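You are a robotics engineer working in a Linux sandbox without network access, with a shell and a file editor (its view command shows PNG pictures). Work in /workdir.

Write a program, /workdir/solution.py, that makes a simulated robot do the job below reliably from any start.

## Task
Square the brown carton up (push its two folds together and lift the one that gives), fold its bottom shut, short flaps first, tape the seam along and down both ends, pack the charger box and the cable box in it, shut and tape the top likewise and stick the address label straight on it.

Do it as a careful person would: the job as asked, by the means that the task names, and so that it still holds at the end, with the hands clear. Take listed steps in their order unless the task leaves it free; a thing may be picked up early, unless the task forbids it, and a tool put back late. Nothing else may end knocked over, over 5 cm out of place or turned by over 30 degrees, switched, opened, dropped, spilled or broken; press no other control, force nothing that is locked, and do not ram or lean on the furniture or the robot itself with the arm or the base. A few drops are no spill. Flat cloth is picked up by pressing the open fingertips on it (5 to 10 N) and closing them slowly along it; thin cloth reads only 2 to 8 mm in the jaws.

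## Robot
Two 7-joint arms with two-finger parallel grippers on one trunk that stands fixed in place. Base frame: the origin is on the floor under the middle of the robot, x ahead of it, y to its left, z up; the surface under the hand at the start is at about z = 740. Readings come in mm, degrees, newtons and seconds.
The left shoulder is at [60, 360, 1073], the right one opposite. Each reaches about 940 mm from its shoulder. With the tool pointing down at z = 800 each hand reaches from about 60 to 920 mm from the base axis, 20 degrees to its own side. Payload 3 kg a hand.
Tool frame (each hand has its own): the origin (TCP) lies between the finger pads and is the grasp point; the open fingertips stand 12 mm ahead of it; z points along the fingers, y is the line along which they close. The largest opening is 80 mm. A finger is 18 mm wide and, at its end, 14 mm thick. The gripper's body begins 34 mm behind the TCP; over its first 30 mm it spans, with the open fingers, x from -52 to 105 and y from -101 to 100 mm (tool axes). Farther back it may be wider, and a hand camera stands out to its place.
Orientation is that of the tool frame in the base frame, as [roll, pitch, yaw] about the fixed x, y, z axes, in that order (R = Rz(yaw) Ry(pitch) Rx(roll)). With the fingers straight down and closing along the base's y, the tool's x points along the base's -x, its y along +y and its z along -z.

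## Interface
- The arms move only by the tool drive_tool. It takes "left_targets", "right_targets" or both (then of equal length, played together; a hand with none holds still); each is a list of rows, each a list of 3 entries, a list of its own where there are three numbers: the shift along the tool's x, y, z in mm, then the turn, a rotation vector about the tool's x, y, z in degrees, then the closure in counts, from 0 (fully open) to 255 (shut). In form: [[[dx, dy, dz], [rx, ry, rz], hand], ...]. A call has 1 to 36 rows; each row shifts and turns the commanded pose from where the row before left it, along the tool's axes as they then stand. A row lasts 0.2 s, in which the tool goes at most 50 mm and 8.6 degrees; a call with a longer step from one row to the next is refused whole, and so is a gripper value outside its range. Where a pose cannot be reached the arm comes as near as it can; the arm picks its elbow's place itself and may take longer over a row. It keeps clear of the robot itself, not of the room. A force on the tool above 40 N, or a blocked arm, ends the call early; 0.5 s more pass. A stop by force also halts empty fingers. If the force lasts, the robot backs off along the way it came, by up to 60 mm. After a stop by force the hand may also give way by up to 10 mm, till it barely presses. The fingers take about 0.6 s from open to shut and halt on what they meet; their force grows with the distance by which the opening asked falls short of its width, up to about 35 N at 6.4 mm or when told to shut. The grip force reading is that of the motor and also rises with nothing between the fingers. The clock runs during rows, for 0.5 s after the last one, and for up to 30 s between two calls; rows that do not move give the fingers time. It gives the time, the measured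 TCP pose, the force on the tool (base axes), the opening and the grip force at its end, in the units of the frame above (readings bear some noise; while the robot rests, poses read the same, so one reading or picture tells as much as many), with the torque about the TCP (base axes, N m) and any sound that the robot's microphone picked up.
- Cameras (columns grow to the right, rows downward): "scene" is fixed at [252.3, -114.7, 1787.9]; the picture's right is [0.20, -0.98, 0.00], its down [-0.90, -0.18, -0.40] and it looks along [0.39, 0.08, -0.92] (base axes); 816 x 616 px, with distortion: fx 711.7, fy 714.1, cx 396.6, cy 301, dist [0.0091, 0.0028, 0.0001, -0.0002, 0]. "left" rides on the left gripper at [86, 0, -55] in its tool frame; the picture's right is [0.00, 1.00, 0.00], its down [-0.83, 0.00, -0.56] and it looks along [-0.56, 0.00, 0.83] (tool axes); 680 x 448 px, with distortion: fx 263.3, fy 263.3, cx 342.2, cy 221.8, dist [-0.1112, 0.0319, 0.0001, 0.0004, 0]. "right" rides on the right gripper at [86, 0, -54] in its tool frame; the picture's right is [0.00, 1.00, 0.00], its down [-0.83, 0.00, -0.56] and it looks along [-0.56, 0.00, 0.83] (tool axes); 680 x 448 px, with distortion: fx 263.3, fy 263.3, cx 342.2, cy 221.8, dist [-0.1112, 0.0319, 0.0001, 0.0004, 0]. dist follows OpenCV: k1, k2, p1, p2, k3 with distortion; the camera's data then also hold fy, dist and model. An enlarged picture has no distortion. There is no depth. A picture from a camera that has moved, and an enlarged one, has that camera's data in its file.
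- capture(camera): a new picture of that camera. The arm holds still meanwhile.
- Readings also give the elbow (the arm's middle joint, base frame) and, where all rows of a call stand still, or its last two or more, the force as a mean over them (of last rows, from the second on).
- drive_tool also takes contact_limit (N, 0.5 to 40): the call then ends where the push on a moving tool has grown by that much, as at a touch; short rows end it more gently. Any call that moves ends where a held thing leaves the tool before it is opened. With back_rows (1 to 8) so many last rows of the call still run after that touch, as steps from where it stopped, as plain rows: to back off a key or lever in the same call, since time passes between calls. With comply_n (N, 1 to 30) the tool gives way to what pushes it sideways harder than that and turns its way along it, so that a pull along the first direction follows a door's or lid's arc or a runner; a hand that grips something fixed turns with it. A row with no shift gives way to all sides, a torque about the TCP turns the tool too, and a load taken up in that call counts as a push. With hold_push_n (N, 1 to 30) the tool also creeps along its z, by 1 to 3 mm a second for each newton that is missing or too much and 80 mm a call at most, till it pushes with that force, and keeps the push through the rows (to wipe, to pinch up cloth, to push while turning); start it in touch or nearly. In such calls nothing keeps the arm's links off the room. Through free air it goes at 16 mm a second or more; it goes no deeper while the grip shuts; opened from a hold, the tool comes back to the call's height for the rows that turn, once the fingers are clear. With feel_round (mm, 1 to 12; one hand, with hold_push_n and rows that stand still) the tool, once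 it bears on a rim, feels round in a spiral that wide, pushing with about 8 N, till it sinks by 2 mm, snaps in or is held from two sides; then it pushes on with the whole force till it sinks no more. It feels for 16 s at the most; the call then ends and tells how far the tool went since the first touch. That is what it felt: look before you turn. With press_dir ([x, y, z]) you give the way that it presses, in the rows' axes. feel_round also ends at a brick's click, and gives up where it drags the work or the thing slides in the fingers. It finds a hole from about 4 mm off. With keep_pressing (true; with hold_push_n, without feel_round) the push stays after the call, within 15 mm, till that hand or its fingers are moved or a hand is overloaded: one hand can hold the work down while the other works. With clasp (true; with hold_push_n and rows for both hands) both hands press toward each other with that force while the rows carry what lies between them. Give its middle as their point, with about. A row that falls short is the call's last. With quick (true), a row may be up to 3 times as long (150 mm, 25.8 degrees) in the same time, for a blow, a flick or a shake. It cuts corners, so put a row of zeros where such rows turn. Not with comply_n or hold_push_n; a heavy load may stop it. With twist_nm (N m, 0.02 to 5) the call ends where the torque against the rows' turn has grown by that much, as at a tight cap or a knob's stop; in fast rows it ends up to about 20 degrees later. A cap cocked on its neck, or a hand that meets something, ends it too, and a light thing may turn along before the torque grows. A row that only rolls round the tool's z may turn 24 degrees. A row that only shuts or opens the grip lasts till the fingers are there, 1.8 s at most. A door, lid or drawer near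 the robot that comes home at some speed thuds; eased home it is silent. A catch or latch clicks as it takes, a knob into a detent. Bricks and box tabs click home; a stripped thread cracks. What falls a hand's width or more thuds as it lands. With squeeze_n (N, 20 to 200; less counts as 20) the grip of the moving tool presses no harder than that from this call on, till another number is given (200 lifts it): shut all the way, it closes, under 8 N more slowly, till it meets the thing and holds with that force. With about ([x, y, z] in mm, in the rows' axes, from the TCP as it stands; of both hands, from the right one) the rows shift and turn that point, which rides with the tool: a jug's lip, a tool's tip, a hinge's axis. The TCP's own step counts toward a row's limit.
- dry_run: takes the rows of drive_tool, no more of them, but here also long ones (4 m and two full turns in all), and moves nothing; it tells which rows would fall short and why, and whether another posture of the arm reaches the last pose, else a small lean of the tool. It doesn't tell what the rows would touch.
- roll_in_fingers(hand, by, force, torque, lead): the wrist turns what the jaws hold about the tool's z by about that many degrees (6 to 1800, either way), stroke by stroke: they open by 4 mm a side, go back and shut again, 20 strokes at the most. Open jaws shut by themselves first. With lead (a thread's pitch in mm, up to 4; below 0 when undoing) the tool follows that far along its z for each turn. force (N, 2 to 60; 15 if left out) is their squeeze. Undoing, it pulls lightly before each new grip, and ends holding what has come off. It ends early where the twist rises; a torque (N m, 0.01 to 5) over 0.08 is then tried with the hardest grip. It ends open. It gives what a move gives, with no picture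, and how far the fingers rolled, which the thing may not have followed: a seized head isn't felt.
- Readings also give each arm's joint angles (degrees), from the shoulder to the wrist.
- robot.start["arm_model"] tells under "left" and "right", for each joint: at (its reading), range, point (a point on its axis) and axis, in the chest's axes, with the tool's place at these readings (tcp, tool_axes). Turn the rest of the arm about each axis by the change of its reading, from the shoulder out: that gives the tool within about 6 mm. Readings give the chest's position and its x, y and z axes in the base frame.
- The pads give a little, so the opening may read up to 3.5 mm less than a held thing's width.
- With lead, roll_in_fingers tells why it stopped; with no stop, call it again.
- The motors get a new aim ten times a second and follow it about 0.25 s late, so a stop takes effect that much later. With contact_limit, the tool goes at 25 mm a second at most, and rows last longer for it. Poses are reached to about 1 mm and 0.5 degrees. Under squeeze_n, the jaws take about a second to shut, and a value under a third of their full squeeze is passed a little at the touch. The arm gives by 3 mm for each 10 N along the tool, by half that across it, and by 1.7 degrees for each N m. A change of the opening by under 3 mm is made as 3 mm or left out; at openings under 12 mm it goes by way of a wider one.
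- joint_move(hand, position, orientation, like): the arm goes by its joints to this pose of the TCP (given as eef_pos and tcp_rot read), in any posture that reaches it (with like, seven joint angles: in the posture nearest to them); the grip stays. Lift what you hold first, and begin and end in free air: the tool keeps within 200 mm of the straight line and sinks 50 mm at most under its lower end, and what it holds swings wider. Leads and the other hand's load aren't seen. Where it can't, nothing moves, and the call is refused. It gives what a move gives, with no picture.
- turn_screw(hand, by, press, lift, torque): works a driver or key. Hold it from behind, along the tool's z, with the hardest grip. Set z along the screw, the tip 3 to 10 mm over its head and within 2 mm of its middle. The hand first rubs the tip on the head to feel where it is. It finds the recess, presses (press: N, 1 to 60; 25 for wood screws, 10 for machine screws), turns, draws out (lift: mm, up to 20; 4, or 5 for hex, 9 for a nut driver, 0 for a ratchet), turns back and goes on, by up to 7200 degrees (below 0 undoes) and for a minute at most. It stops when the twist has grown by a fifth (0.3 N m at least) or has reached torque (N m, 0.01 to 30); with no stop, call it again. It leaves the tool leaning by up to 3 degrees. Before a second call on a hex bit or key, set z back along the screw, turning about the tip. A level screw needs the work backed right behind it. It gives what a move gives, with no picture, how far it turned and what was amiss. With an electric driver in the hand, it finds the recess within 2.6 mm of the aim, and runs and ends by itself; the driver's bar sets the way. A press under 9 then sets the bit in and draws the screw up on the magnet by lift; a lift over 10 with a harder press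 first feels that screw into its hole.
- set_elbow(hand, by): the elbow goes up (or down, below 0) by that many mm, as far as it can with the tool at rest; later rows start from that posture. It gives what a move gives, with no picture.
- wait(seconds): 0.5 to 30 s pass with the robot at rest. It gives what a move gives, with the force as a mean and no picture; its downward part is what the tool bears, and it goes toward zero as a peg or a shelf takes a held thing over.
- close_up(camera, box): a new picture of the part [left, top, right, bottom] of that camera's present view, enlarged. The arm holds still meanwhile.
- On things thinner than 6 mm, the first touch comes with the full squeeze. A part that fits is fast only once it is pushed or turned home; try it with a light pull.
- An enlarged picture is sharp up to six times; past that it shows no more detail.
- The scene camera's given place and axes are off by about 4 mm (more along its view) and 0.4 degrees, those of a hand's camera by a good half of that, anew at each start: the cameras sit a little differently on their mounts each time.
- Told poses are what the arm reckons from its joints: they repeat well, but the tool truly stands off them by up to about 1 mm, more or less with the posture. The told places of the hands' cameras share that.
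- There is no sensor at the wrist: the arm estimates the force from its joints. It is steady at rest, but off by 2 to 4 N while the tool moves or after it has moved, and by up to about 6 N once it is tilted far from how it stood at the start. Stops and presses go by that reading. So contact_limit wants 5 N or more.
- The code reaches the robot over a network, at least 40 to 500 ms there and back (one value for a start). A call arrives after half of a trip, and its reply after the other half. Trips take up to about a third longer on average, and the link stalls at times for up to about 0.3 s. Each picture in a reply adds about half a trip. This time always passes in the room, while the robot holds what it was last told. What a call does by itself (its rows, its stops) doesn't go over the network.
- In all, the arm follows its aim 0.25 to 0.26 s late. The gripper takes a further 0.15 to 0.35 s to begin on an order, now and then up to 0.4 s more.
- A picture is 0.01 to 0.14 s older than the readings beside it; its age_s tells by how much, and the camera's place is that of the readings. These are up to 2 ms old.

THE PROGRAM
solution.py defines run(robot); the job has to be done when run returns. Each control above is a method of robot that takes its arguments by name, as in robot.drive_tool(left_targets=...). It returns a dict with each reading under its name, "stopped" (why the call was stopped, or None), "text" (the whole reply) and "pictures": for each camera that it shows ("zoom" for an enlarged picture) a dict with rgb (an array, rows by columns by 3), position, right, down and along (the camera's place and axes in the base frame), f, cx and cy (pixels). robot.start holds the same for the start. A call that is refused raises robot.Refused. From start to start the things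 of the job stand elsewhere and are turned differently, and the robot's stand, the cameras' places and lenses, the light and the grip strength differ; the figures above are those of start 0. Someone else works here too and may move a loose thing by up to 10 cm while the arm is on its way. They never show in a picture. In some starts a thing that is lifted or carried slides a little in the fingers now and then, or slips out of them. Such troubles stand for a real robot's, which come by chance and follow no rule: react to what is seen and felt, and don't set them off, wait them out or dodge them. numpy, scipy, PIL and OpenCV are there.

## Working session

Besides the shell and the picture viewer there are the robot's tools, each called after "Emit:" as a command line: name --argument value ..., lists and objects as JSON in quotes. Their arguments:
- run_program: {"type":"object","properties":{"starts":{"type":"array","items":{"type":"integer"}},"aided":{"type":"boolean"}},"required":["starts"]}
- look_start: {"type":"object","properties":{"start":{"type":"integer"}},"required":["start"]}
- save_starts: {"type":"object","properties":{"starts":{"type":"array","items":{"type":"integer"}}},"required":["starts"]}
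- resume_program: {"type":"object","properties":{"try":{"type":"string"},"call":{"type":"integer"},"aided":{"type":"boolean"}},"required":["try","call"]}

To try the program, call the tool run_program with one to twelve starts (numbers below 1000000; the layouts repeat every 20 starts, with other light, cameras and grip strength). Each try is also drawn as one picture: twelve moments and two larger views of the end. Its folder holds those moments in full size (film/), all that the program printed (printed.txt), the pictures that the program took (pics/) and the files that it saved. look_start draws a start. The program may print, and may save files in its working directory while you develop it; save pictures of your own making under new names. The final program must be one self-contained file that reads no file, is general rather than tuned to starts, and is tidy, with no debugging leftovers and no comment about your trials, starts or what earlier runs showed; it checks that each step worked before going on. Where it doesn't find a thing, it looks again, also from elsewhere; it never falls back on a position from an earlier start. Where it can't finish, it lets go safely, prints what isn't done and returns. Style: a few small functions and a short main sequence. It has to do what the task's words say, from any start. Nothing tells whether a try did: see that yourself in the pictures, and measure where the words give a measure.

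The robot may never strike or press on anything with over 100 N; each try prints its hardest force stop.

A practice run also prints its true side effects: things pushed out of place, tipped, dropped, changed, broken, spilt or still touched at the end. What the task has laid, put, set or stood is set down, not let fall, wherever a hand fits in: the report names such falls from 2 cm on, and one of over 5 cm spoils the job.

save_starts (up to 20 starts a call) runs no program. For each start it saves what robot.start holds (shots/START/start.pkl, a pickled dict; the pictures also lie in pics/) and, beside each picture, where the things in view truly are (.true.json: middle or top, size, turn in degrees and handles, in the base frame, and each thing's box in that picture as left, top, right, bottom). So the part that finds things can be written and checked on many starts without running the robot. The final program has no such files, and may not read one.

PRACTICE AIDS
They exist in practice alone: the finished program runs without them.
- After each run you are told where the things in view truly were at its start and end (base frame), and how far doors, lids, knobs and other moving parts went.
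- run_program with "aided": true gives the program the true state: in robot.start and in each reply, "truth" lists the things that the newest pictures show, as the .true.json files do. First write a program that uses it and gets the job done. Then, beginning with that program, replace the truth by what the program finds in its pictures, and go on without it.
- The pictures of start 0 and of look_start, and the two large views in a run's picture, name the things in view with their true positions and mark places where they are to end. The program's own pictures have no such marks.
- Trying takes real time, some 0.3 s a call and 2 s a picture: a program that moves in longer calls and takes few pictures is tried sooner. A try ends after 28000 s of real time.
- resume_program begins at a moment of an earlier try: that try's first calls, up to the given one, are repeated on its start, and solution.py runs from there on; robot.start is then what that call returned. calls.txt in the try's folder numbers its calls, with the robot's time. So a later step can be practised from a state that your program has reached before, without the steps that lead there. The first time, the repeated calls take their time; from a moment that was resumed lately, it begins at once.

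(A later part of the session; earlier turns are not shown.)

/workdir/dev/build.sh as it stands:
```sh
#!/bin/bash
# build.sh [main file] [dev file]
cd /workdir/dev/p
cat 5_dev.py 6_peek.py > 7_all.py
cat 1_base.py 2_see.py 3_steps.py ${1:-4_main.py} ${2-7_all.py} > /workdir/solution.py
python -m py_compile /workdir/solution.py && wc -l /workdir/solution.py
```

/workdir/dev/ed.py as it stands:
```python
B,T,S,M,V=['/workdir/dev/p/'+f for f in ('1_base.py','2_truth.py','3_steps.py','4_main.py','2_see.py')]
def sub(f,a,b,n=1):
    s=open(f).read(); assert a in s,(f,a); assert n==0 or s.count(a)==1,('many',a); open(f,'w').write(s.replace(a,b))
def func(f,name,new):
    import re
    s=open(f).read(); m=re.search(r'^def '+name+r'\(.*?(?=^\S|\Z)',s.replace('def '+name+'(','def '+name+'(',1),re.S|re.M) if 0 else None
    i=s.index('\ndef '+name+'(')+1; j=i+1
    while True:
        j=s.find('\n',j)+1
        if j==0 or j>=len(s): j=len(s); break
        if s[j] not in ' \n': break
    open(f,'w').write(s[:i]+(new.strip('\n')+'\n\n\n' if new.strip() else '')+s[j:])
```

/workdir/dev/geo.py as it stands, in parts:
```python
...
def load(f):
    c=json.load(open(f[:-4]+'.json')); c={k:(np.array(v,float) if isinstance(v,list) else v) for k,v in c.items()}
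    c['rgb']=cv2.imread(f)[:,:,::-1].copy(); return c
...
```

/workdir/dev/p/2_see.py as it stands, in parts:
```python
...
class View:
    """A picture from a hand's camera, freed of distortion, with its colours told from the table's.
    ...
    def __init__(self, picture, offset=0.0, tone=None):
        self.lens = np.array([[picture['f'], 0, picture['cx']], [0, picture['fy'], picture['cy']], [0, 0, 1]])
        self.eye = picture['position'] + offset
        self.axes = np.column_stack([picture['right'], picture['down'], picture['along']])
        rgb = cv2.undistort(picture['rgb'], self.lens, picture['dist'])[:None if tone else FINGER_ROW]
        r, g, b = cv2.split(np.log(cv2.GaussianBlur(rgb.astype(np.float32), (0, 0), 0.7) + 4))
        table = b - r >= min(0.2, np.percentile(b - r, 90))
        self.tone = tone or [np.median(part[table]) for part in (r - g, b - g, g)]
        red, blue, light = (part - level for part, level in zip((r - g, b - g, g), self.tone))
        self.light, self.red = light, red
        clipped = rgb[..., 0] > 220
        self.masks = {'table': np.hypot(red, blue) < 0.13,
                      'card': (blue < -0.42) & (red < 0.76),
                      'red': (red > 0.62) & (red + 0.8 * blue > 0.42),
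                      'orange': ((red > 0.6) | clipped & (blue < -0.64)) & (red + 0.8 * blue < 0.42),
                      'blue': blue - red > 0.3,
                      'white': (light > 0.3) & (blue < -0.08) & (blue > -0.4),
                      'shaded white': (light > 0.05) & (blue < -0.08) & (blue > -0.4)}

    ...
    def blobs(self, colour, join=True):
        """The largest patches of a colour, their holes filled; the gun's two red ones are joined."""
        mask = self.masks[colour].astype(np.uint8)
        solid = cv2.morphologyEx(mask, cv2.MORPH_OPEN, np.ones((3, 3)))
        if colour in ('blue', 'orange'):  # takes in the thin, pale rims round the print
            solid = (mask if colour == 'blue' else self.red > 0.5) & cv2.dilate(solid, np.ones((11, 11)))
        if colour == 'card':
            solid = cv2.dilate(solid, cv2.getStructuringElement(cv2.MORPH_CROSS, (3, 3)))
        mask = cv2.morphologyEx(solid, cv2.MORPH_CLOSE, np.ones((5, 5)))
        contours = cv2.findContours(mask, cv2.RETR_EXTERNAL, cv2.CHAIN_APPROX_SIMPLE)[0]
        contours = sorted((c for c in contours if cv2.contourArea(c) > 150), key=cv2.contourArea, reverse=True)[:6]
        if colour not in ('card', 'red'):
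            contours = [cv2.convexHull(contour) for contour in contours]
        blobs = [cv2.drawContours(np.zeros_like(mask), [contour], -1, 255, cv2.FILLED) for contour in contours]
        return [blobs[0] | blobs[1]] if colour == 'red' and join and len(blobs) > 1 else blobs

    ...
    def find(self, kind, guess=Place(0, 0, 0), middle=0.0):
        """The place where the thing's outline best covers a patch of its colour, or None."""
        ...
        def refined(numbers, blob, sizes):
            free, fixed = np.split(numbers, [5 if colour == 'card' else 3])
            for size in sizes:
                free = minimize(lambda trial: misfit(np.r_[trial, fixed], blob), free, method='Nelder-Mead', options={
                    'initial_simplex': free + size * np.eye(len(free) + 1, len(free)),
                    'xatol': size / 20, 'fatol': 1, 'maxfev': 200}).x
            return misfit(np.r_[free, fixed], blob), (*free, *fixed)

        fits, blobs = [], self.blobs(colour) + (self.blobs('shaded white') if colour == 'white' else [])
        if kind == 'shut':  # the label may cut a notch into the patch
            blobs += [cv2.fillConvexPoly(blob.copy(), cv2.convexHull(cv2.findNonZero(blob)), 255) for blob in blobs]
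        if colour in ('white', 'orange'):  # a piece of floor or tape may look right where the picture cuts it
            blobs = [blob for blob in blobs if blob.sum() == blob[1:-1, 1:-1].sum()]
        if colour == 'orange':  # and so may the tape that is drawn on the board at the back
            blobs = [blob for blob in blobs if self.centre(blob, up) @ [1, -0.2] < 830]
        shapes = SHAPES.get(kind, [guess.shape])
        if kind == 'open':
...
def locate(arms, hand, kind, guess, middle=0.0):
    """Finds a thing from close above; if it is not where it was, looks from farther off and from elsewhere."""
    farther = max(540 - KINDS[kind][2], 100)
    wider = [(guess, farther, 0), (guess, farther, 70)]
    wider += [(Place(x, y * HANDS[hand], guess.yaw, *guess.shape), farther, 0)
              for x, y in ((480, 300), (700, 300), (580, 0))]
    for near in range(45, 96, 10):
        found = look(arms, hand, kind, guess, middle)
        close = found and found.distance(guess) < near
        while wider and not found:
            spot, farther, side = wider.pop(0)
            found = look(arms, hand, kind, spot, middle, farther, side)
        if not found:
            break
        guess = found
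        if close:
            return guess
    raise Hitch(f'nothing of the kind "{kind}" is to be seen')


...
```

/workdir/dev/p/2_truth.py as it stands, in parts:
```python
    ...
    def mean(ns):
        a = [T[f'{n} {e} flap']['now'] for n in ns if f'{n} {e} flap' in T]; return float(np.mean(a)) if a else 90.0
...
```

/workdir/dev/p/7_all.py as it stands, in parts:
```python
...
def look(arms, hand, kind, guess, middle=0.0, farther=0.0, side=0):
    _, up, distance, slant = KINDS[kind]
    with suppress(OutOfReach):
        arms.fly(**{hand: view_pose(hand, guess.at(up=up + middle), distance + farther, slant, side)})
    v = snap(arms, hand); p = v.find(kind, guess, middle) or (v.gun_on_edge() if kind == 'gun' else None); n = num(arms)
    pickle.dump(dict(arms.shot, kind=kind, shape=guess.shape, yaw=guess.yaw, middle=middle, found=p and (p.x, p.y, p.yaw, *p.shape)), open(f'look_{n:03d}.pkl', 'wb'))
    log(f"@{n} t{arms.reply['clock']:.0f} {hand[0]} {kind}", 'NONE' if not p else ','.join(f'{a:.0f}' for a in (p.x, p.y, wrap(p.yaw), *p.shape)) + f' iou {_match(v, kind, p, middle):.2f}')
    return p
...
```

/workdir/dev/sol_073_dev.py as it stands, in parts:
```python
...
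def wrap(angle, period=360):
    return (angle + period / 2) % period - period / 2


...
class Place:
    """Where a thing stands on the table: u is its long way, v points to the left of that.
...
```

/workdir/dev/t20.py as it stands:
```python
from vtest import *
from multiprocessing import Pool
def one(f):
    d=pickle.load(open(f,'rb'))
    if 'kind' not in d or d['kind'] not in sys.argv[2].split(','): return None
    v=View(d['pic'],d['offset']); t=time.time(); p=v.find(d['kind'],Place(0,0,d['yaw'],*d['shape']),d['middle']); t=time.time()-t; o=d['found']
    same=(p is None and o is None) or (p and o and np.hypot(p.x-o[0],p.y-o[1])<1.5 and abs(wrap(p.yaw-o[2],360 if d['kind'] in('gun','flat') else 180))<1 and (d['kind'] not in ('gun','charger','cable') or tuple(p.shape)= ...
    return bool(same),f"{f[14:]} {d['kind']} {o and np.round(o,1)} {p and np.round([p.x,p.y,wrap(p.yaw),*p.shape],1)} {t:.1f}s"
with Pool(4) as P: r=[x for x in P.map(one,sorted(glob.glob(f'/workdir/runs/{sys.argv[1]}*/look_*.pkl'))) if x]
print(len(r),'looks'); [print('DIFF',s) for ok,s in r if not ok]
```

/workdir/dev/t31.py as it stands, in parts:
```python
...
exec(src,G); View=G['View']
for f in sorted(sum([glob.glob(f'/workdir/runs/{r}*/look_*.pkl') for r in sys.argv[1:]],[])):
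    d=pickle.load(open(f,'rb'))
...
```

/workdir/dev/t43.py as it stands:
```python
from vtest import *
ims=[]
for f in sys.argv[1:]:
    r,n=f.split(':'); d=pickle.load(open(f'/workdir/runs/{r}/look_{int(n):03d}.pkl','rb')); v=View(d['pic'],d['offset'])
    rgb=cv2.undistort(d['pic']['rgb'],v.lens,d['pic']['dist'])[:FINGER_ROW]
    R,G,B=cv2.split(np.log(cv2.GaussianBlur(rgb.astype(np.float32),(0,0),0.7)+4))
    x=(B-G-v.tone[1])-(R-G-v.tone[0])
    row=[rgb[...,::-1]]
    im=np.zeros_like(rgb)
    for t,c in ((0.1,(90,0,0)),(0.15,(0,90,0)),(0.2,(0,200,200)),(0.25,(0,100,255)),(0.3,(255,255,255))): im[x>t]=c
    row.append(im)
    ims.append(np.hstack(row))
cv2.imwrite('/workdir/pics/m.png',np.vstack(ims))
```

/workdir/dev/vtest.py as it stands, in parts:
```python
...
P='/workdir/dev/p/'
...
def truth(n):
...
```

View /workdir/pics/m.png

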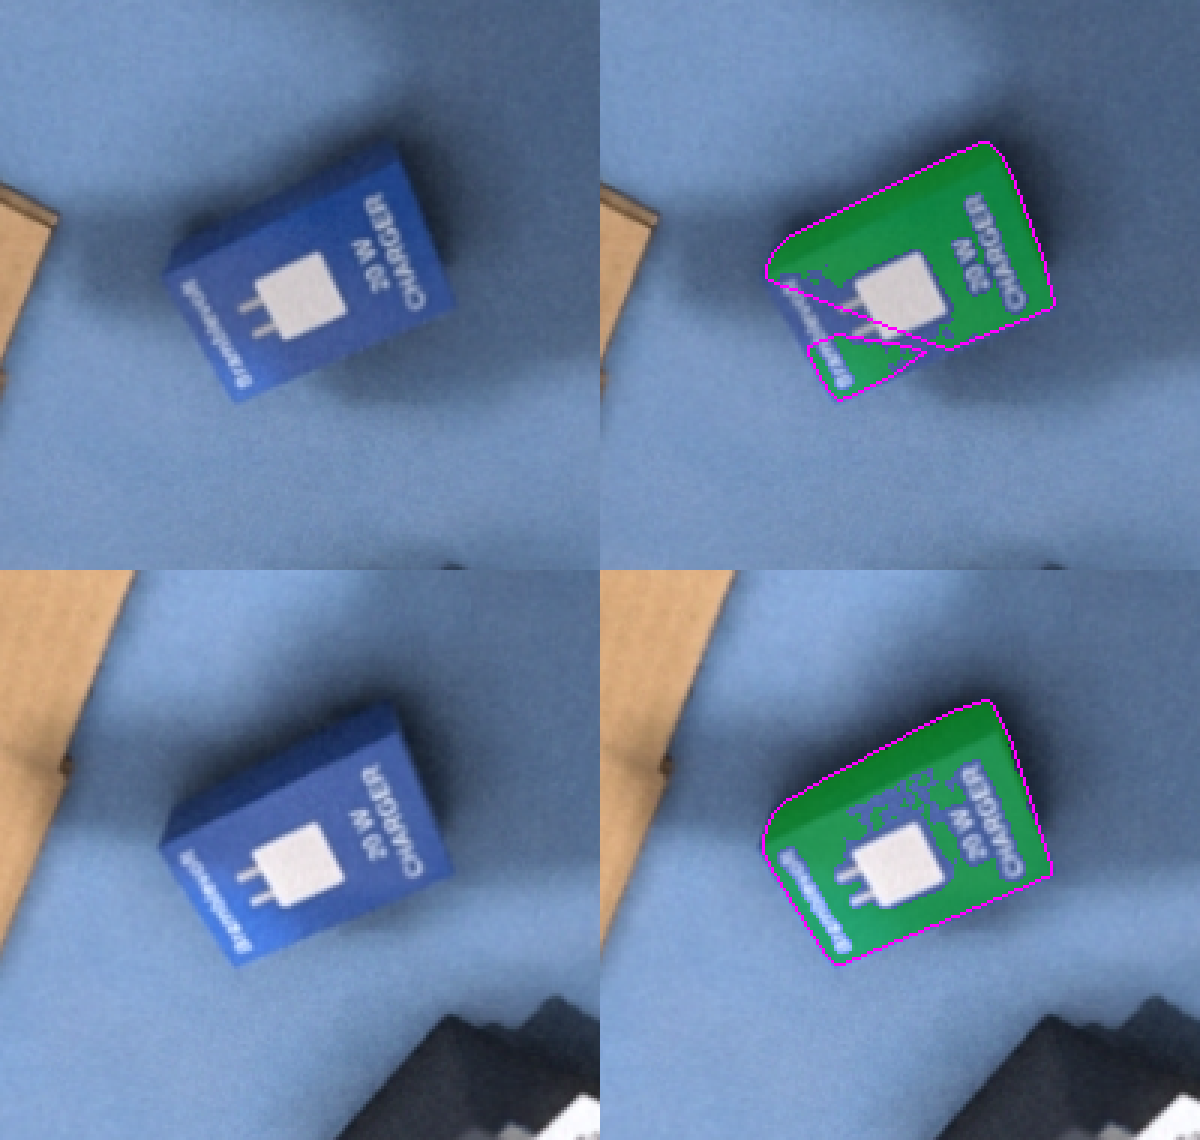

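```bash
cd /workdir/dev; ls /workdir/runs/074_start434 | head -30 | tr '\n' ' '; python t43.py 074_start434:50 074_start434:31 074_start434:99
```

```text
calls.txt conf_014.pkl film film.png log.txt look_002.pkl look_003.pkl look_006.pkl look_008.pkl look_010.pkl look_024.pkl look_027.pkl look_029.pkl look_031.pkl look_046.pkl look_048.pkl look_050.pkl look_052.pkl look_054.pkl look_056.pkl look_058.pkl look_060.pkl look_062.pkl look_064.pkl look_066.pkl look_068.pkl look_070.pkl look_078.pkl look_080.pkl look_082.pkl Traceback (most recent call last):
  File "/workdir/dev/t43.py", line 4, in <module>
    r,n=f.split(':'); d=pickle.load(open(f'/workdir/runs/{r}/look_{int(n):03d}.pkl','rb')); v=View(d['pic'],d['offset'])
                                    ~~~~^^^^^^^^^^^^^^^^^^^^^^^^^^^^^^^^^^^^^^^^^^^^^^^^^
FileNotFoundError: [Errno 2] No such file or directory: '/workdir/runs/074_start434/look_099.pkl'
```

View /workdir/pics/m.png

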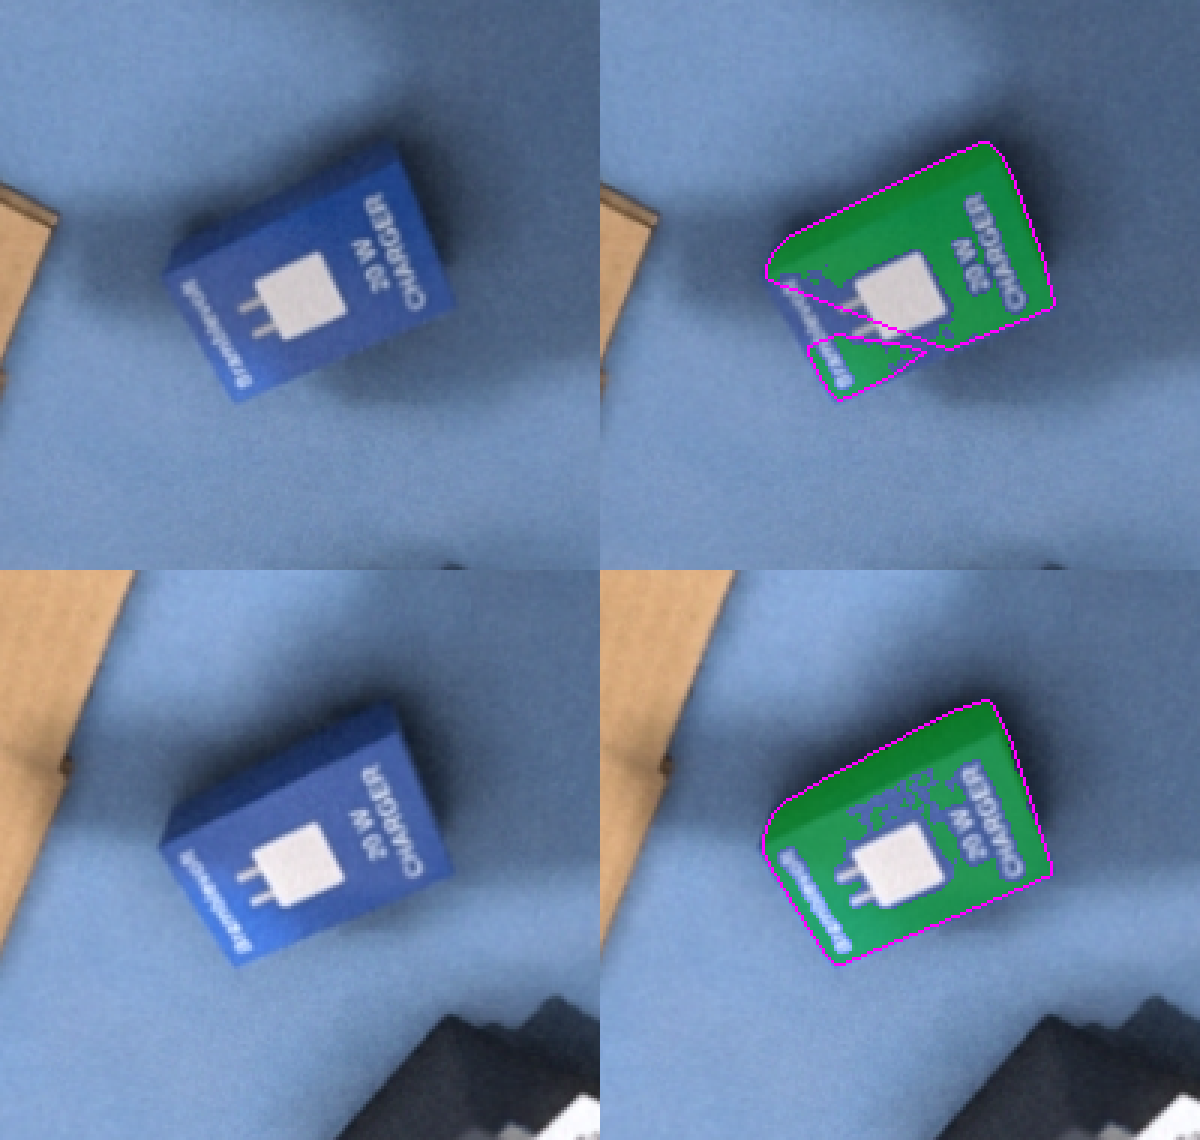

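```bash
cd /workdir/dev; python t43.py 074_start434:50 074_start434:31 074_start434:52 074_start434:2 && echo ok
```

```text
ok
```

View /workdir/pics/m.png

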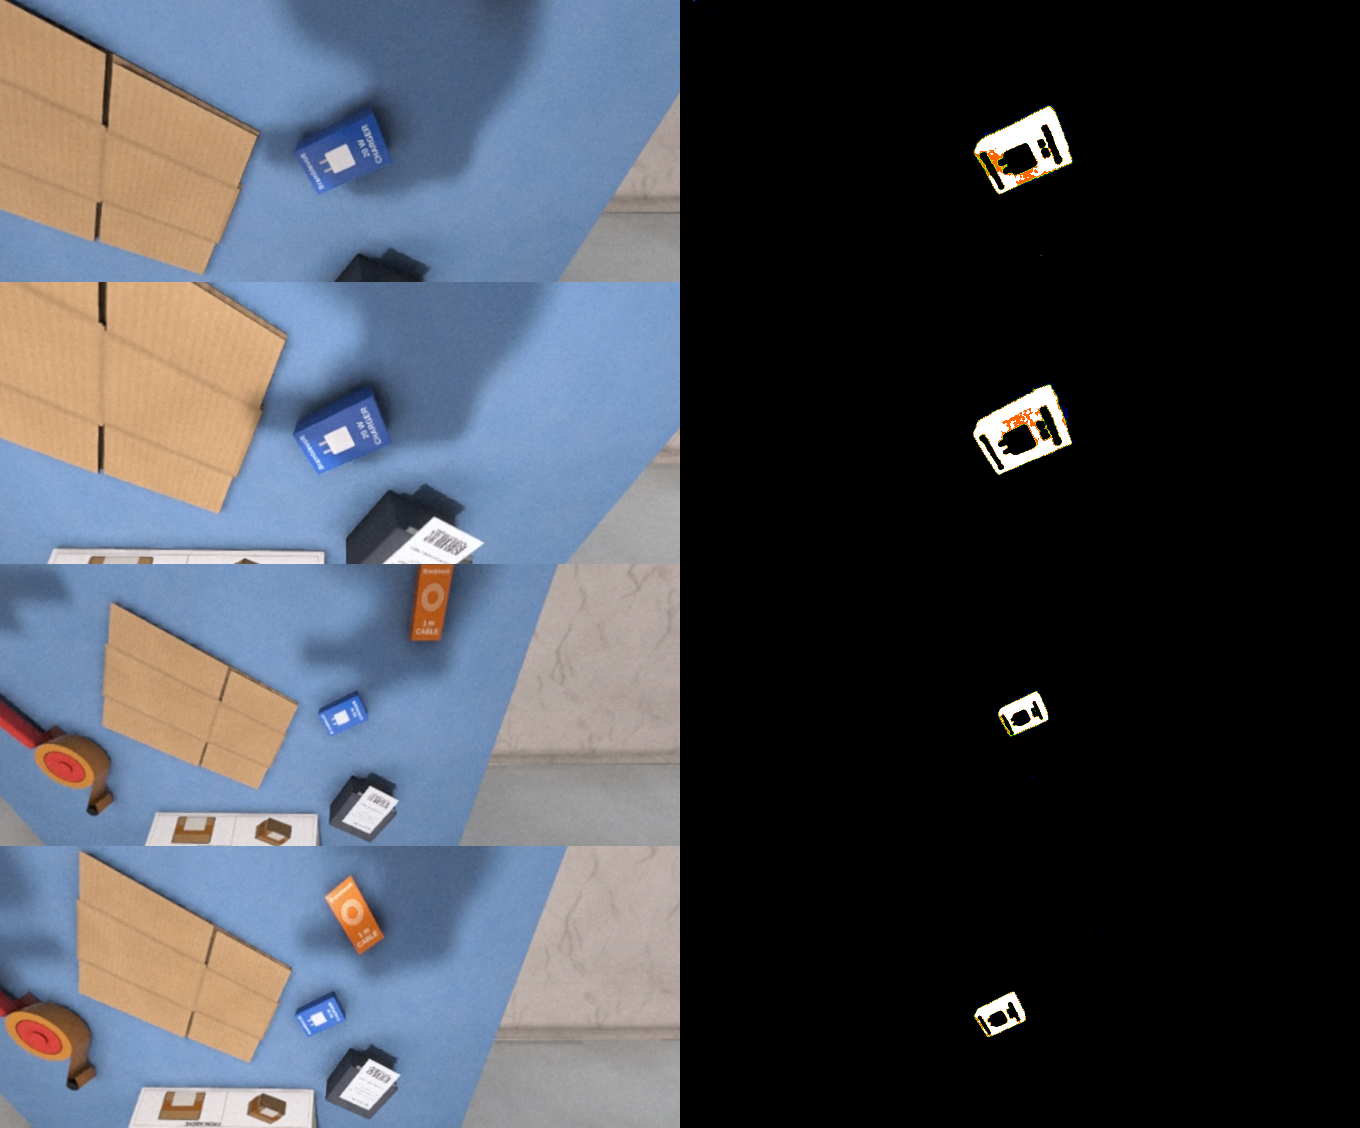

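```bash
cd /workdir/dev; cp -r p p_bak_074; python - <<'E'
from ed import *
sub(V,"""                      'white': (light > 0.3) & (blue < -0.08) & (blue > -0.4),
                      'shaded white': (light > 0.05) & (blue < -0.08) & (blue > -0.4)}""",
"""                      'dull blue': blue - red > 0.2,
                      'white': (light > 0.3) & (blue < -0.08) & (blue > -0.4),
                      'dull white': (light > 0.05) & (blue < -0.08) & (blue > -0.4)}""")
sub(V,"""self.blobs(colour) + (self.blobs('shaded white') if colour == 'white' else [])""",
"""self.blobs(colour) + (self.blobs('dull ' + colour) if colour in ('white', 'blue') else [])""")
sub(V,"""        if colour in ('blue', 'orange'):  # takes in the thin, pale rims round the print
            solid = (mask if colour == 'blue' else self.red > 0.5) & cv2.dilate(solid, np.ones((11, 11)))""",
"""        if colour in ('blue', 'dull blue', 'orange'):  # takes in the thin, pale rims round the print
            solid = (self.red > 0.5 if colour == 'orange' else mask) & cv2.dilate(solid, np.ones((11, 11)))""")
sub(V,"""    for near in range(45, 96, 10):
        found = look(arms, hand, kind, guess, middle)
""","""    for near, slew in zip(range(45, 96, 10), (0, 0, 0, 35, 0, 60)):
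        found = look(arms, hand, kind, guess, middle, side=slew)
""")
E
./build.sh; time python t20.py 074_start4 charger | cut -c1-200 | tail -40
```

```text
1458 /workdir/solution.py
DIFF 074_start434/look_164.pkl charger None [602.9 106.8 -65.    0. ] 1.5s
DIFF 074_start434/look_171.pkl charger [602.4 106.4 -63.5   0. ] [603.4 105.3 -65.2   0. ] 1.9s
DIFF 074_start434/look_175.pkl charger None [603.1 106.6 -65.    0. ] 2.0s
DIFF 074_start434/look_177.pkl charger [601.6 108.2 -64.5   0. ] [603.  106.4 -64.6   0. ] 1.3s
DIFF 074_start434/look_179.pkl charger None [602.8 106.8 -65.1   0. ] 1.4s
DIFF 074_start434/look_183.pkl charger None [603.1 106.6 -65.    0. ] 1.8s
DIFF 074_start434/look_185.pkl charger [602.2 107.7 -63.4   0. ] [604.2 105.5 -64.1   0. ] 1.6s
DIFF 074_start434/look_187.pkl charger None [603.  106.6 -64.7   0. ] 1.9s
DIFF 074_start434/look_191.pkl charger None [603.  106.9 -65.1   0. ] 2.1s
DIFF 074_start434/look_195.pkl charger None [603.  107.  -64.9   0. ] 2.2s
DIFF 074_start434/look_202.pkl charger [602.3 106.6 -64.1   0. ] [603.7 105.2 -64.2   0. ] 1.9s
DIFF 074_start434/look_206.pkl charger None [603.1 106.8 -65.1   0. ] 1.6s
DIFF 074_start434/look_208.pkl charger [601.8 108.6 -65.1   0. ] [603.  106.6 -64.3   0. ] 1.3s
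DIFF 074_start434/look_210.pkl charger None [603.2 106.5 -64.9   0. ] 2.0s
DIFF 074_start434/look_214.pkl charger None [603.2 106.8 -65.1   0. ] 2.2s
DIFF 074_start434/look_216.pkl charger [602.6 107.8 -62.9   0. ] [603.5 106.3 -63.8   0. ] 2.0s
DIFF 074_start434/look_218.pkl charger None [602.9 106.7 -65.    0. ] 2.1s
DIFF 074_start434/look_222.pkl charger None [602.8 106.8 -64.9   0. ] 3.7s
DIFF 074_start434/look_226.pkl charger None [603.  106.7 -64.9   0. ] 3.5s
DIFF 074_start434/look_234.pkl charger [602.6 106.4 -63.3   0. ] [603.5 104.8 -64.1   0. ] 3.9s
DIFF 074_start434/look_238.pkl charger None [603.  106.7 -65.1   0. ] 1.6s
DIFF 074_start434/look_240.pkl charger [601.7 107.7 -65.1   0. ] [602.8 106.3 -64.1   0. ] 2.2s
DIFF 074_start434/look_242.pkl charger None [603.  106.8 -65.2   0. ] 2.3s
DIFF 074_start434/look_246.pkl charger None [603.  106.5 -65.    0. ] 2.5s
DIFF 074_start434/look_248.pkl charger [602.5 107.3 -62.4   0. ] [603.4 105.7 -63.8   0. ] 2.7s
DIFF 074_start434/look_250.pkl charger None [602.9 106.9 -65.1   0. ] 2.8s
DIFF 074_start434/look_254.pkl charger None [603.2 106.8 -65.    0. ] 2.5s
DIFF 074_start434/look_258.pkl charger None [603.2 107.2 -65.1   0. ] 2.3s
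DIFF 074_start434/look_269.pkl charger None [603.  106.8 -64.9   0. ] 2.8s
DIFF 074_start434/look_271.pkl charger [601.7 108.5 -64.1   0. ] [603.  106.6 -64.3   0. ] 1.7s
DIFF 074_start434/look_273.pkl charger None [603.3 107.  -64.9   0. ] 1.5s
DIFF 074_start434/look_277.pkl charger None [603.8 106.6 -65.    0. ] 1.4s
DIFF 074_start434/look_279.pkl charger [603.3 107.1 -62.4   0. ] [604.  105.9 -63.7   0. ] 1.4s
DIFF 074_start434/look_281.pkl charger None [603.1 106.7 -65.    0. ] 1.5s
DIFF 074_start434/look_285.pkl charger None [603.  106.4 -65.2   0. ] 1.6s
DIFF 074_start434/look_289.pkl charger None [602.7 106.6 -64.7   0. ] 1.6s
DIFF 074_start437/look_006.pkl charger [740.9  90.1   2.3   0. ] [742.3  90.    5.    0. ] 1.5s
DIFF 074_start437/look_026.pkl charger [739.5  90.9   4.    0. ] [742.5  90.7   5.5   0. ] 1.6s
DIFF 074_start437/look_047.pkl charger [739.6  90.9   3.4   0. ] [742.3  90.8   5.1   0. ] 1.5s
DIFF 074_start437/look_066.pkl charger [668.3 122.3   4.1   0. ] [670.4 122.1   4.9   0. ] 2.1s
real	2m53.641s
user	5m16.404s
sys	0m0.934s
```

```bash
cd /workdir/dev; cat vtest.py; cat t24.py; ls /workdir/shots | tr '\n' ' '; ls /workdir/runs/074_start437 | grep -v pkl
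```

```text
import sys,glob,json,time,pickle; sys.path.insert(0,'/workdir/dev')
import numpy as np,cv2,itertools
from geo import load
P='/workdir/dev/p/'
G={'itertools':itertools}; exec(compile(''.join(open(P+f).read() for f in ('1_base.py','2_see.py','3_steps.py')),'sol','exec'),G); globals().update({k:v for k,v in G.items() if k[0]!='_'})
def truth(n):
    T={}
    for f in glob.glob(f'/workdir/shots/{n}/pics/*.true.json'):
        for v in json.load(open(f)).values():
            if isinstance(v,list): T.update({t['name']:t for t in v if isinstance(t,dict)})
    o={}
    for k,nm,d in (('charger','charger box',90),('cable','cable box',90),('label','address label',90),('gun','red tape gun',0)):
        if nm in T: o[k]=Place(*T[nm]['centre'][:2],T[nm]['yaw']+d)
    if 'brown carton' in T: t=T['brown carton']; p=np.array(t['centre'])+70*heading(t['yaw']); o['flat']=Place(p[0],p[1],t['yaw'])
    return o
def overlay(pic,v,items):
    im=cv2.undistort(pic['rgb'],v.lens,pic['dist'])[:FINGER_ROW,:,::-1].copy()
    for p,kind,mid in items:
        d=v.silhouette(kind,p,mid); cv2.drawContours(im,cv2.findContours((d>128).astype('u1'),cv2.RETR_LIST,cv2.CHAIN_APPROX_NONE)[0],-1,(0,255,0),1)
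    return im
if __name__=='__main__':
    for n in range(20):
        T=truth(n); s=f'{n:2d}'
        for cam in ('left','right'):
            v=View(load(glob.glob(f'/workdir/shots/{n}/pics/*_{cam}.png')[0])); s+=' |'
            for k,t in T.items():
                pts=v.pixels(t.at()+np.vstack(outline(k,(),0))@np.array([t.u,t.v,Z]))
                if (pts<0).any() or pts[:,0].max()>680 or pts[:,1].max()>295: continue
                p=v.find(k)
                s+=f' {k[:3]} '+('NONE' if p is None else f'{p.x-t.x:.1f},{p.y-t.y:.1f},{wrap(p.yaw-t.yaw,360 if k=="gun" else 180):.1f}')+f'({100*v.misfit:.0f})'
        print(s)
from vtest import *
from multiprocessing import Pool
def one(f):
    d=pickle.load(open(f,'rb')); v=View(d['pic'],d['offset'])
    return ' '.join([f[14:-4],*[k+':'+(','.join(f'{a:.0f}' for a in (p.x,p.y,wrap(p.yaw),*p.shape)) if (p:=v.find(k)) else '-') for k in sys.argv[2].split(',')]])
with Pool(2) as P: print('\n'.join(P.map(one,sorted(glob.glob(f'/workdir/runs/{sys.argv[1]}*/look_00[23].pkl')))))
0 1 10 11 12 13 14 15 16 17 18 19 2 3 4 5 6 7 8 9 calls.txt
film
film.png
log.txt
pics
printed.txt
solution.py
```

```bash
cd /workdir/dev; cat > t44.py <<'E'
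from vtest import *
from multiprocessing import Pool
import re
def one(r):
    n=int(re.search(r'start(\d+)',r).group(1)); t=truth(n%20).get('charger')
    for f in sorted(glob.glob(r+'/look_*.pkl'))[:14]:
        d=pickle.load(open(f,'rb'))
        if d.get('kind')=='charger' and d['pic']['position'][2]<1080 and d['found'] is not None and t and np.hypot(d['found'][0]-t.x,d['found'][1]-t.y)<15:
            v=View(d['pic'],d['offset']); p=v.find('charger',Place(0,0,d['yaw'],*d['shape']),0); o=d['found']
            return f[14:],[o[0]-t.x,o[1]-t.y,wrap(o[2]-t.yaw,180)],p and [p.x-t.x,p.y-t.y,wrap(p.yaw-t.yaw,180),p.shape[0]]
with Pool(2) as P: r=[x for x in P.map(one,[g for g in sorted(glob.glob('/workdir/runs/0[67]*_start*'))][-75:]) if x]
for f,a,b in r: print(f,np.round(a,1),b and np.round(b,1))
print(np.std([a for f,a,b in r],axis=0),np.mean([a for f,a,b in r],axis=0)); print(np.std([b for f,a,b in r if b],axis=0),np.mean([b for f,a,b in r if b],axis=0))
E
time python t44.py | tail -45
```

```text
070_start409/look_031.pkl [ 0.8 -0.7  0.2] [ 0.5 -0.7  0.3  0. ]
071_start330/look_031.pkl [ 0.4 -0.3  0.5] [ 0.2 -0.4  0.3  0. ]
071_start331/look_010.pkl [-1.2 -0.7  0.1] [-1.2 -0.7  0.1  0. ]
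071_start332/look_045.pkl [-4.9 -0.1  0.5] [-5.1 -0.2  0.8  0. ]
071_start333/look_031.pkl [-1.5  0.7  0.6] [-1.5  0.7  0.6  0. ]
071_start334/look_031.pkl [ 3.4 -0.5  0.4] [ 3.4 -0.5  0.4  0. ]
071_start335/look_031.pkl [ 0.8  0.1 -0.7] [ 0.5  0.2 -0.1  0. ]
072_start330/look_031.pkl [-0.2 -0.1  0.6] [-0.  -0.2  0.8  0. ]
072_start335/look_031.pkl [ 1.4  0.1 -0.4] [ 1.2  0.2 -0.   0. ]
072_start336/look_031.pkl [ 2.  -3.   0.8] [ 1.7 -3.1  0.7  0. ]
072_start337/look_031.pkl [-3.9 -1.7 -0.1] [-3.9 -1.7 -0.1  0. ]
072_start338/look_010.pkl [-4.5  2.5 -0.3] [-5.   2.5 -0.4  0. ]
072_start339/look_031.pkl [ 4.  -1.  -0.4] [ 3.7 -1.2 -0.2  0. ]
072_start340/look_010.pkl [-0.2  0.3  0. ] [-0.5  0.2 -1.   0. ]
072_start341/look_013.pkl [-0.5 -0.1  0.2] [-0.9 -0.3  0.4  0. ]
072_start342/look_032.pkl [-4.8 -3.6  0.6] [-5.1 -3.6  0.3  0. ]
072_start343/look_037.pkl [-3.9  2.6 -0.1] [-4.5  2.9 -0.6  0. ]
072_start344/look_032.pkl [-2.  -1.9  0. ] [-2.5 -2.  -0.1  0. ]
072_start345/look_031.pkl [-1.  -1.6  0.3] [-1.3 -1.7  0.6  0. ]
073_start408/look_046.pkl [-2.3 -1.8 -0.2] [-2.3 -1.8 -0.2  0. ]
073_start410/look_031.pkl [0.3 0.1 0.1] [0.3 0.1 0.1 0. ]
073_start411/look_010.pkl [ 0.1 -2.2  0.3] [-0.1 -2.1  0.   0. ]
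073_start412/look_031.pkl [-1.   1.1  0.7] [-1.2  1.2  0.7  0. ]
073_start413/look_031.pkl [0.7 2.  0.3] [0.4 1.8 0.7 0. ]
073_start414/look_031.pkl [ 1.9 -0.  -0.1] [ 1.9 -0.  -0.1  0. ]
073_start415/look_031.pkl [0.7 2.8 0.2] [0.7 2.8 0.2 0. ]
073_start416/look_031.pkl [ 0.7 -0.8  1.3] [ 0.7 -0.8  1.3  0. ]
073_start417/look_031.pkl [1.1 0.5 0. ] [1.1 0.5 0.  0. ]
073_start418/look_010.pkl [ 0.1  0.6 -0.5] [ 0.1  0.6 -0.5  0. ]
073_start419/look_031.pkl [ 2.4  2.  -0.6] [ 2.   1.6 -0.3  0. ]
073_start420/look_010.pkl [-2.3 -4.5 -0.5] [-2.9 -4.5 -1.1  0. ]
074_start416/look_031.pkl [ 0.8 -0.8  1.2] [ 0.8 -0.8  1.2  0. ]
074_start421/look_013.pkl [-0.1  0.5  0.2] [-0.4  0.4  0.5  0. ]
074_start422/look_050.pkl [-1.1  1.7 -0. ] [-1.2  1.8 -0.2  0. ]
074_start423/look_037.pkl [-3.8 -2.5 -0.4] [-3.8 -2.5 -0.4  0. ]
074_start424/look_032.pkl [-0.3 -1.   0. ] [-0.3 -1.   0.   0. ]
074_start425/look_050.pkl [-5.8 -0.6  0.8] [-5.8 -0.6  0.8  0. ]
074_start426/look_051.pkl [-5.6  0.  -0.3] [-5.6  0.  -0.3  0. ]
074_start427/look_051.pkl [ 2.8 -1.3  0.2] [ 2.4 -1.1 -0.   0. ]
074_start429/look_031.pkl [1.2 2.9 0.2] [0.9 3.  0.  0. ]
074_start431/look_010.pkl [ 2.6 -1.6  0. ] [ 2.6 -1.6  0.   0. ]
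074_start434/look_031.pkl [-0.6  0.7  0.5] [-0.6  0.7  0.5  0. ]
074_start437/look_051.pkl [-1.2 -2.3  0.1] [-1.2 -2.3  0.1  0. ]
[2.2 1.8 0.5] [-0.5 -0.5  0.1]
[2.2 1.8 0.5 0. ] [-0.7 -0.5  0.1  0. ]
real	1m13.579s
user	2m14.429s
sys	0m0.599s
```

```bash
cd /workdir/dev; cat > t45.py <<'E'
import pickle,glob,sys,collections
for r in sorted(glob.glob(f'/workdir/runs/{sys.argv[1]}*')):
    out=[]
    for f in sorted(glob.glob(r+'/look_*.pkl')):
        d=pickle.load(open(f,'rb'))
        if 'kind' in d and d['found'] is None and int(f[-7:-4])>4: out.append(f"{d['kind']}:{int(f[-7:-4])}")
    print(r[14:],' '.join(out[:14]))
E
python t45.py 073; python t45.py 074; grep -n "Hitch\|: the \|stop" /workdir/runs/074_start416/printed.txt | head; cat lg.sh; grep -n "lay_tape\|roll" /workdir/runs/074_start416/log.txt | tail -16 | cut -c1-260
```

```text
073_start408 label:409
073_start410 charger:6 charger:27 label:398
073_start411 label:388
073_start412 label:403
073_start413 label:462
073_start414 label:391 shut:420 shut:422 shut:426 shut:430 shut:432 shut:436 shut:444 shut:446 shut:450 shut:454 shut:456 shut:460 shut:467
073_start415 label:502
073_start416 
073_start417 label:396
073_start418 label:478
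073_start419 label:410
073_start420 label:397
074_start416 label:423
074_start421 label:424
074_start422 label:432
074_start423 label:454
074_start424 label:406
074_start425 label:429
074_start426 label:433
074_start427 label:408
074_start429 label:409
074_start431 label:439
074_start434 charger:50 charger:54 charger:58 charger:62 charger:66 charger:70 charger:82 charger:86 charger:90 charger:94 charger:98 charger:102 charger:113 charger:117
074_start437 label:468
1:shut_and_tape: stopped in row 13 (right hand): the force on the tool passed its limit at 49 N (the readings are from after the stop); the commanded pose is now the measured one
#!/bin/bash
sed -E 's/ T\[[^]]*\]//g; s/ o[0-9.]+ g[0-9]+//g; s/ q\[[^]]*\]//g' "$@"
190:#179 t407 lay_tape:1235 L[567,-38,927] F[1,-1,3] T[0.2,0.0,-0.3] o0.0 g35 q[-3,29,35,115,65,40,-125] R[466,-289,1014] F[3,-4,6] T[0.1,0.2,0.6] o25.8 g4 q[-21,3,0,148,80,97,12] heard: thud stopped in row 13 (right hand): the force on the tool passed its lim
191:HITCH ['shut_and_tape:1252', 'lay_tape:1235', 'roll:1205'] stopped in row 13 (right hand): the force on the tool passed its limit at 49 N (the readings are from after the stop); the commanded pose is now the measured one
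385:#371 t842 lay_tape:1214 L[467,-24,858] F[-3,0,20] T[-0.2,0.0,0.1] o0.0 g34 q[-8,30,44,130,83,31,-145] R[763,-61,955] F[2,-1,-4] T[0.0,0.1,0.6] o21.9 g26 q[-7,50,22,86,89,68,68]
386:#372 t846 lay_tape:1217 L[467,-24,858] F[-3,0,20] T[-0.2,0.0,0.1] o0.0 g34 q[-8,30,44,130,83,31,-145] R[741,-60,988] F[8,-2,-4] T[0.0,-1.0,0.7] o26.2 g28 q[-9,43,24,93,91,67,80] heard: rip, rip
387:#373 t850 lay_tape:1220 L[467,-24,858] F[-3,0,20] T[-0.2,0.0,0.1] o0.0 g34 q[-8,30,44,130,83,31,-145] R[650,-46,1063] F[3,-2,-5] T[0.2,0.3,0.6] o21.9 g28 q[-12,23,28,114,98,67,44]
388:#374 t852 lay_tape:1222 L[467,-24,858] F[-3,0,20] T[-0.2,0.0,0.1] o0.0 g34 q[-8,30,44,130,83,31,-145] R[650,-46,1055] F[3,-1,-4] T[0.0,0.2,0.5] o21.9 g27 q[-12,24,28,114,98,67,43]
394:#379 t859 lay_tape:1226 L[468,-24,858] F[-2,-1,20] T[-0.1,0.0,0.2] o0.0 g34 q[-8,30,44,130,83,31,-145] R[611,-41,1047] F[5,-2,7] T[0.2,0.3,0.6] o21.9 g26 q[-13,20,30,122,102,69,39] heard: rip
395:#380 t862 lay_tape:1227 L[520,30,859] F[-1,-3,10] T[0.3,0.1,-0.1] o0.0 g34 q[-12,30,39,127,72,37,-140] R[611,-41,1047] F[4,-1,8] T[0.2,0.4,0.5] o21.9 g27 q[-13,20,30,122,102,69,39]
399:#382 t867 lay_tape:1229 L[521,30,858] F[-1,-3,14] T[0.2,0.0,-0.0] o0.0 g34 q[-12,30,38,127,72,37,-140] R[470,-22,1047] F[5,-2,9] T[0.0,0.5,0.7] o21.9 g27 q[-12,-1,34,146,115,74,33] heard: rip, rip, rip
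400:#383 t872 lay_tape:1230 L[521,30,858] F[-1,-2,14] T[0.2,-0.0,-0.1] o0.0 g34 q[-12,30,38,127,72,37,-140] R[289,1,990] F[3,-1,-4] T[0.2,0.4,0.6] o21.9 g26 q[-1,-17,45,170,141,80,-34]
401:#384 t875 lay_tape:1231 L[561,-33,857] F[-2,0,6] T[-0.0,0.1,-0.1] o0.0 g34 q[-4,38,37,115,66,34,-132] R[289,1,990] F[3,-1,-4] T[0.2,0.3,0.6] o21.9 g27 q[-1,-16,45,170,141,81,-34]
406:#388 t882 lay_tape:1232 L[562,-33,857] F[-3,1,21] T[-0.1,0.1,-0.0] o0.0 g34 q[-4,39,37,114,66,34,-132] R[255,6,951] F[4,-1,-4] T[0.2,0.4,0.7] o21.9 g27 q[-2,-6,50,172,145,83,-46]
407:#389 t884 lay_tape:1233 L[563,-33,857] F[-1,-2,20] T[0.0,0.1,-0.1] o0.0 g34 q[-4,39,37,114,66,34,-132] R[269,4,920] F[-4,0,-4] T[0.4,1.4,0.9] o26.2 g28 q[-6,8,46,167,136,81,-66] heard: rip, snap, rip
408:#390 t888 lay_tape:1234 L[564,-33,857] F[1,-2,21] T[0.0,0.0,-0.1] o0.0 g34 q[-4,39,37,114,66,34,-132] R[330,-4,964] F[3,-3,-3] T[0.1,0.4,0.6] o25.3 g25 q[-8,-2,43,164,131,79,-21] heard: snap
409:#391 t891 lay_tape:1235 L[564,-33,857] F[1,-2,21] T[0.0,0.0,-0.1] o0.0 g35 q[-4,39,37,114,66,34,-132] R[493,-328,975] F[2,-2,-4] T[0.1,0.2,0.4] o22.0 g26 q[-36,14,12,139,73,95,6]
410:#392 t893 lay_tape:1236 L[582,129,1011] F[-2,-1,0] T[0.2,-0.2,0.0] o0.0 g34 q[-21,12,33,123,59,61,-123] R[493,-328,975] F[2,-2,-4] T[-0.1,0.4,0.5] o22.0 g25 q[-36,14,12,139,73,95,6]
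```

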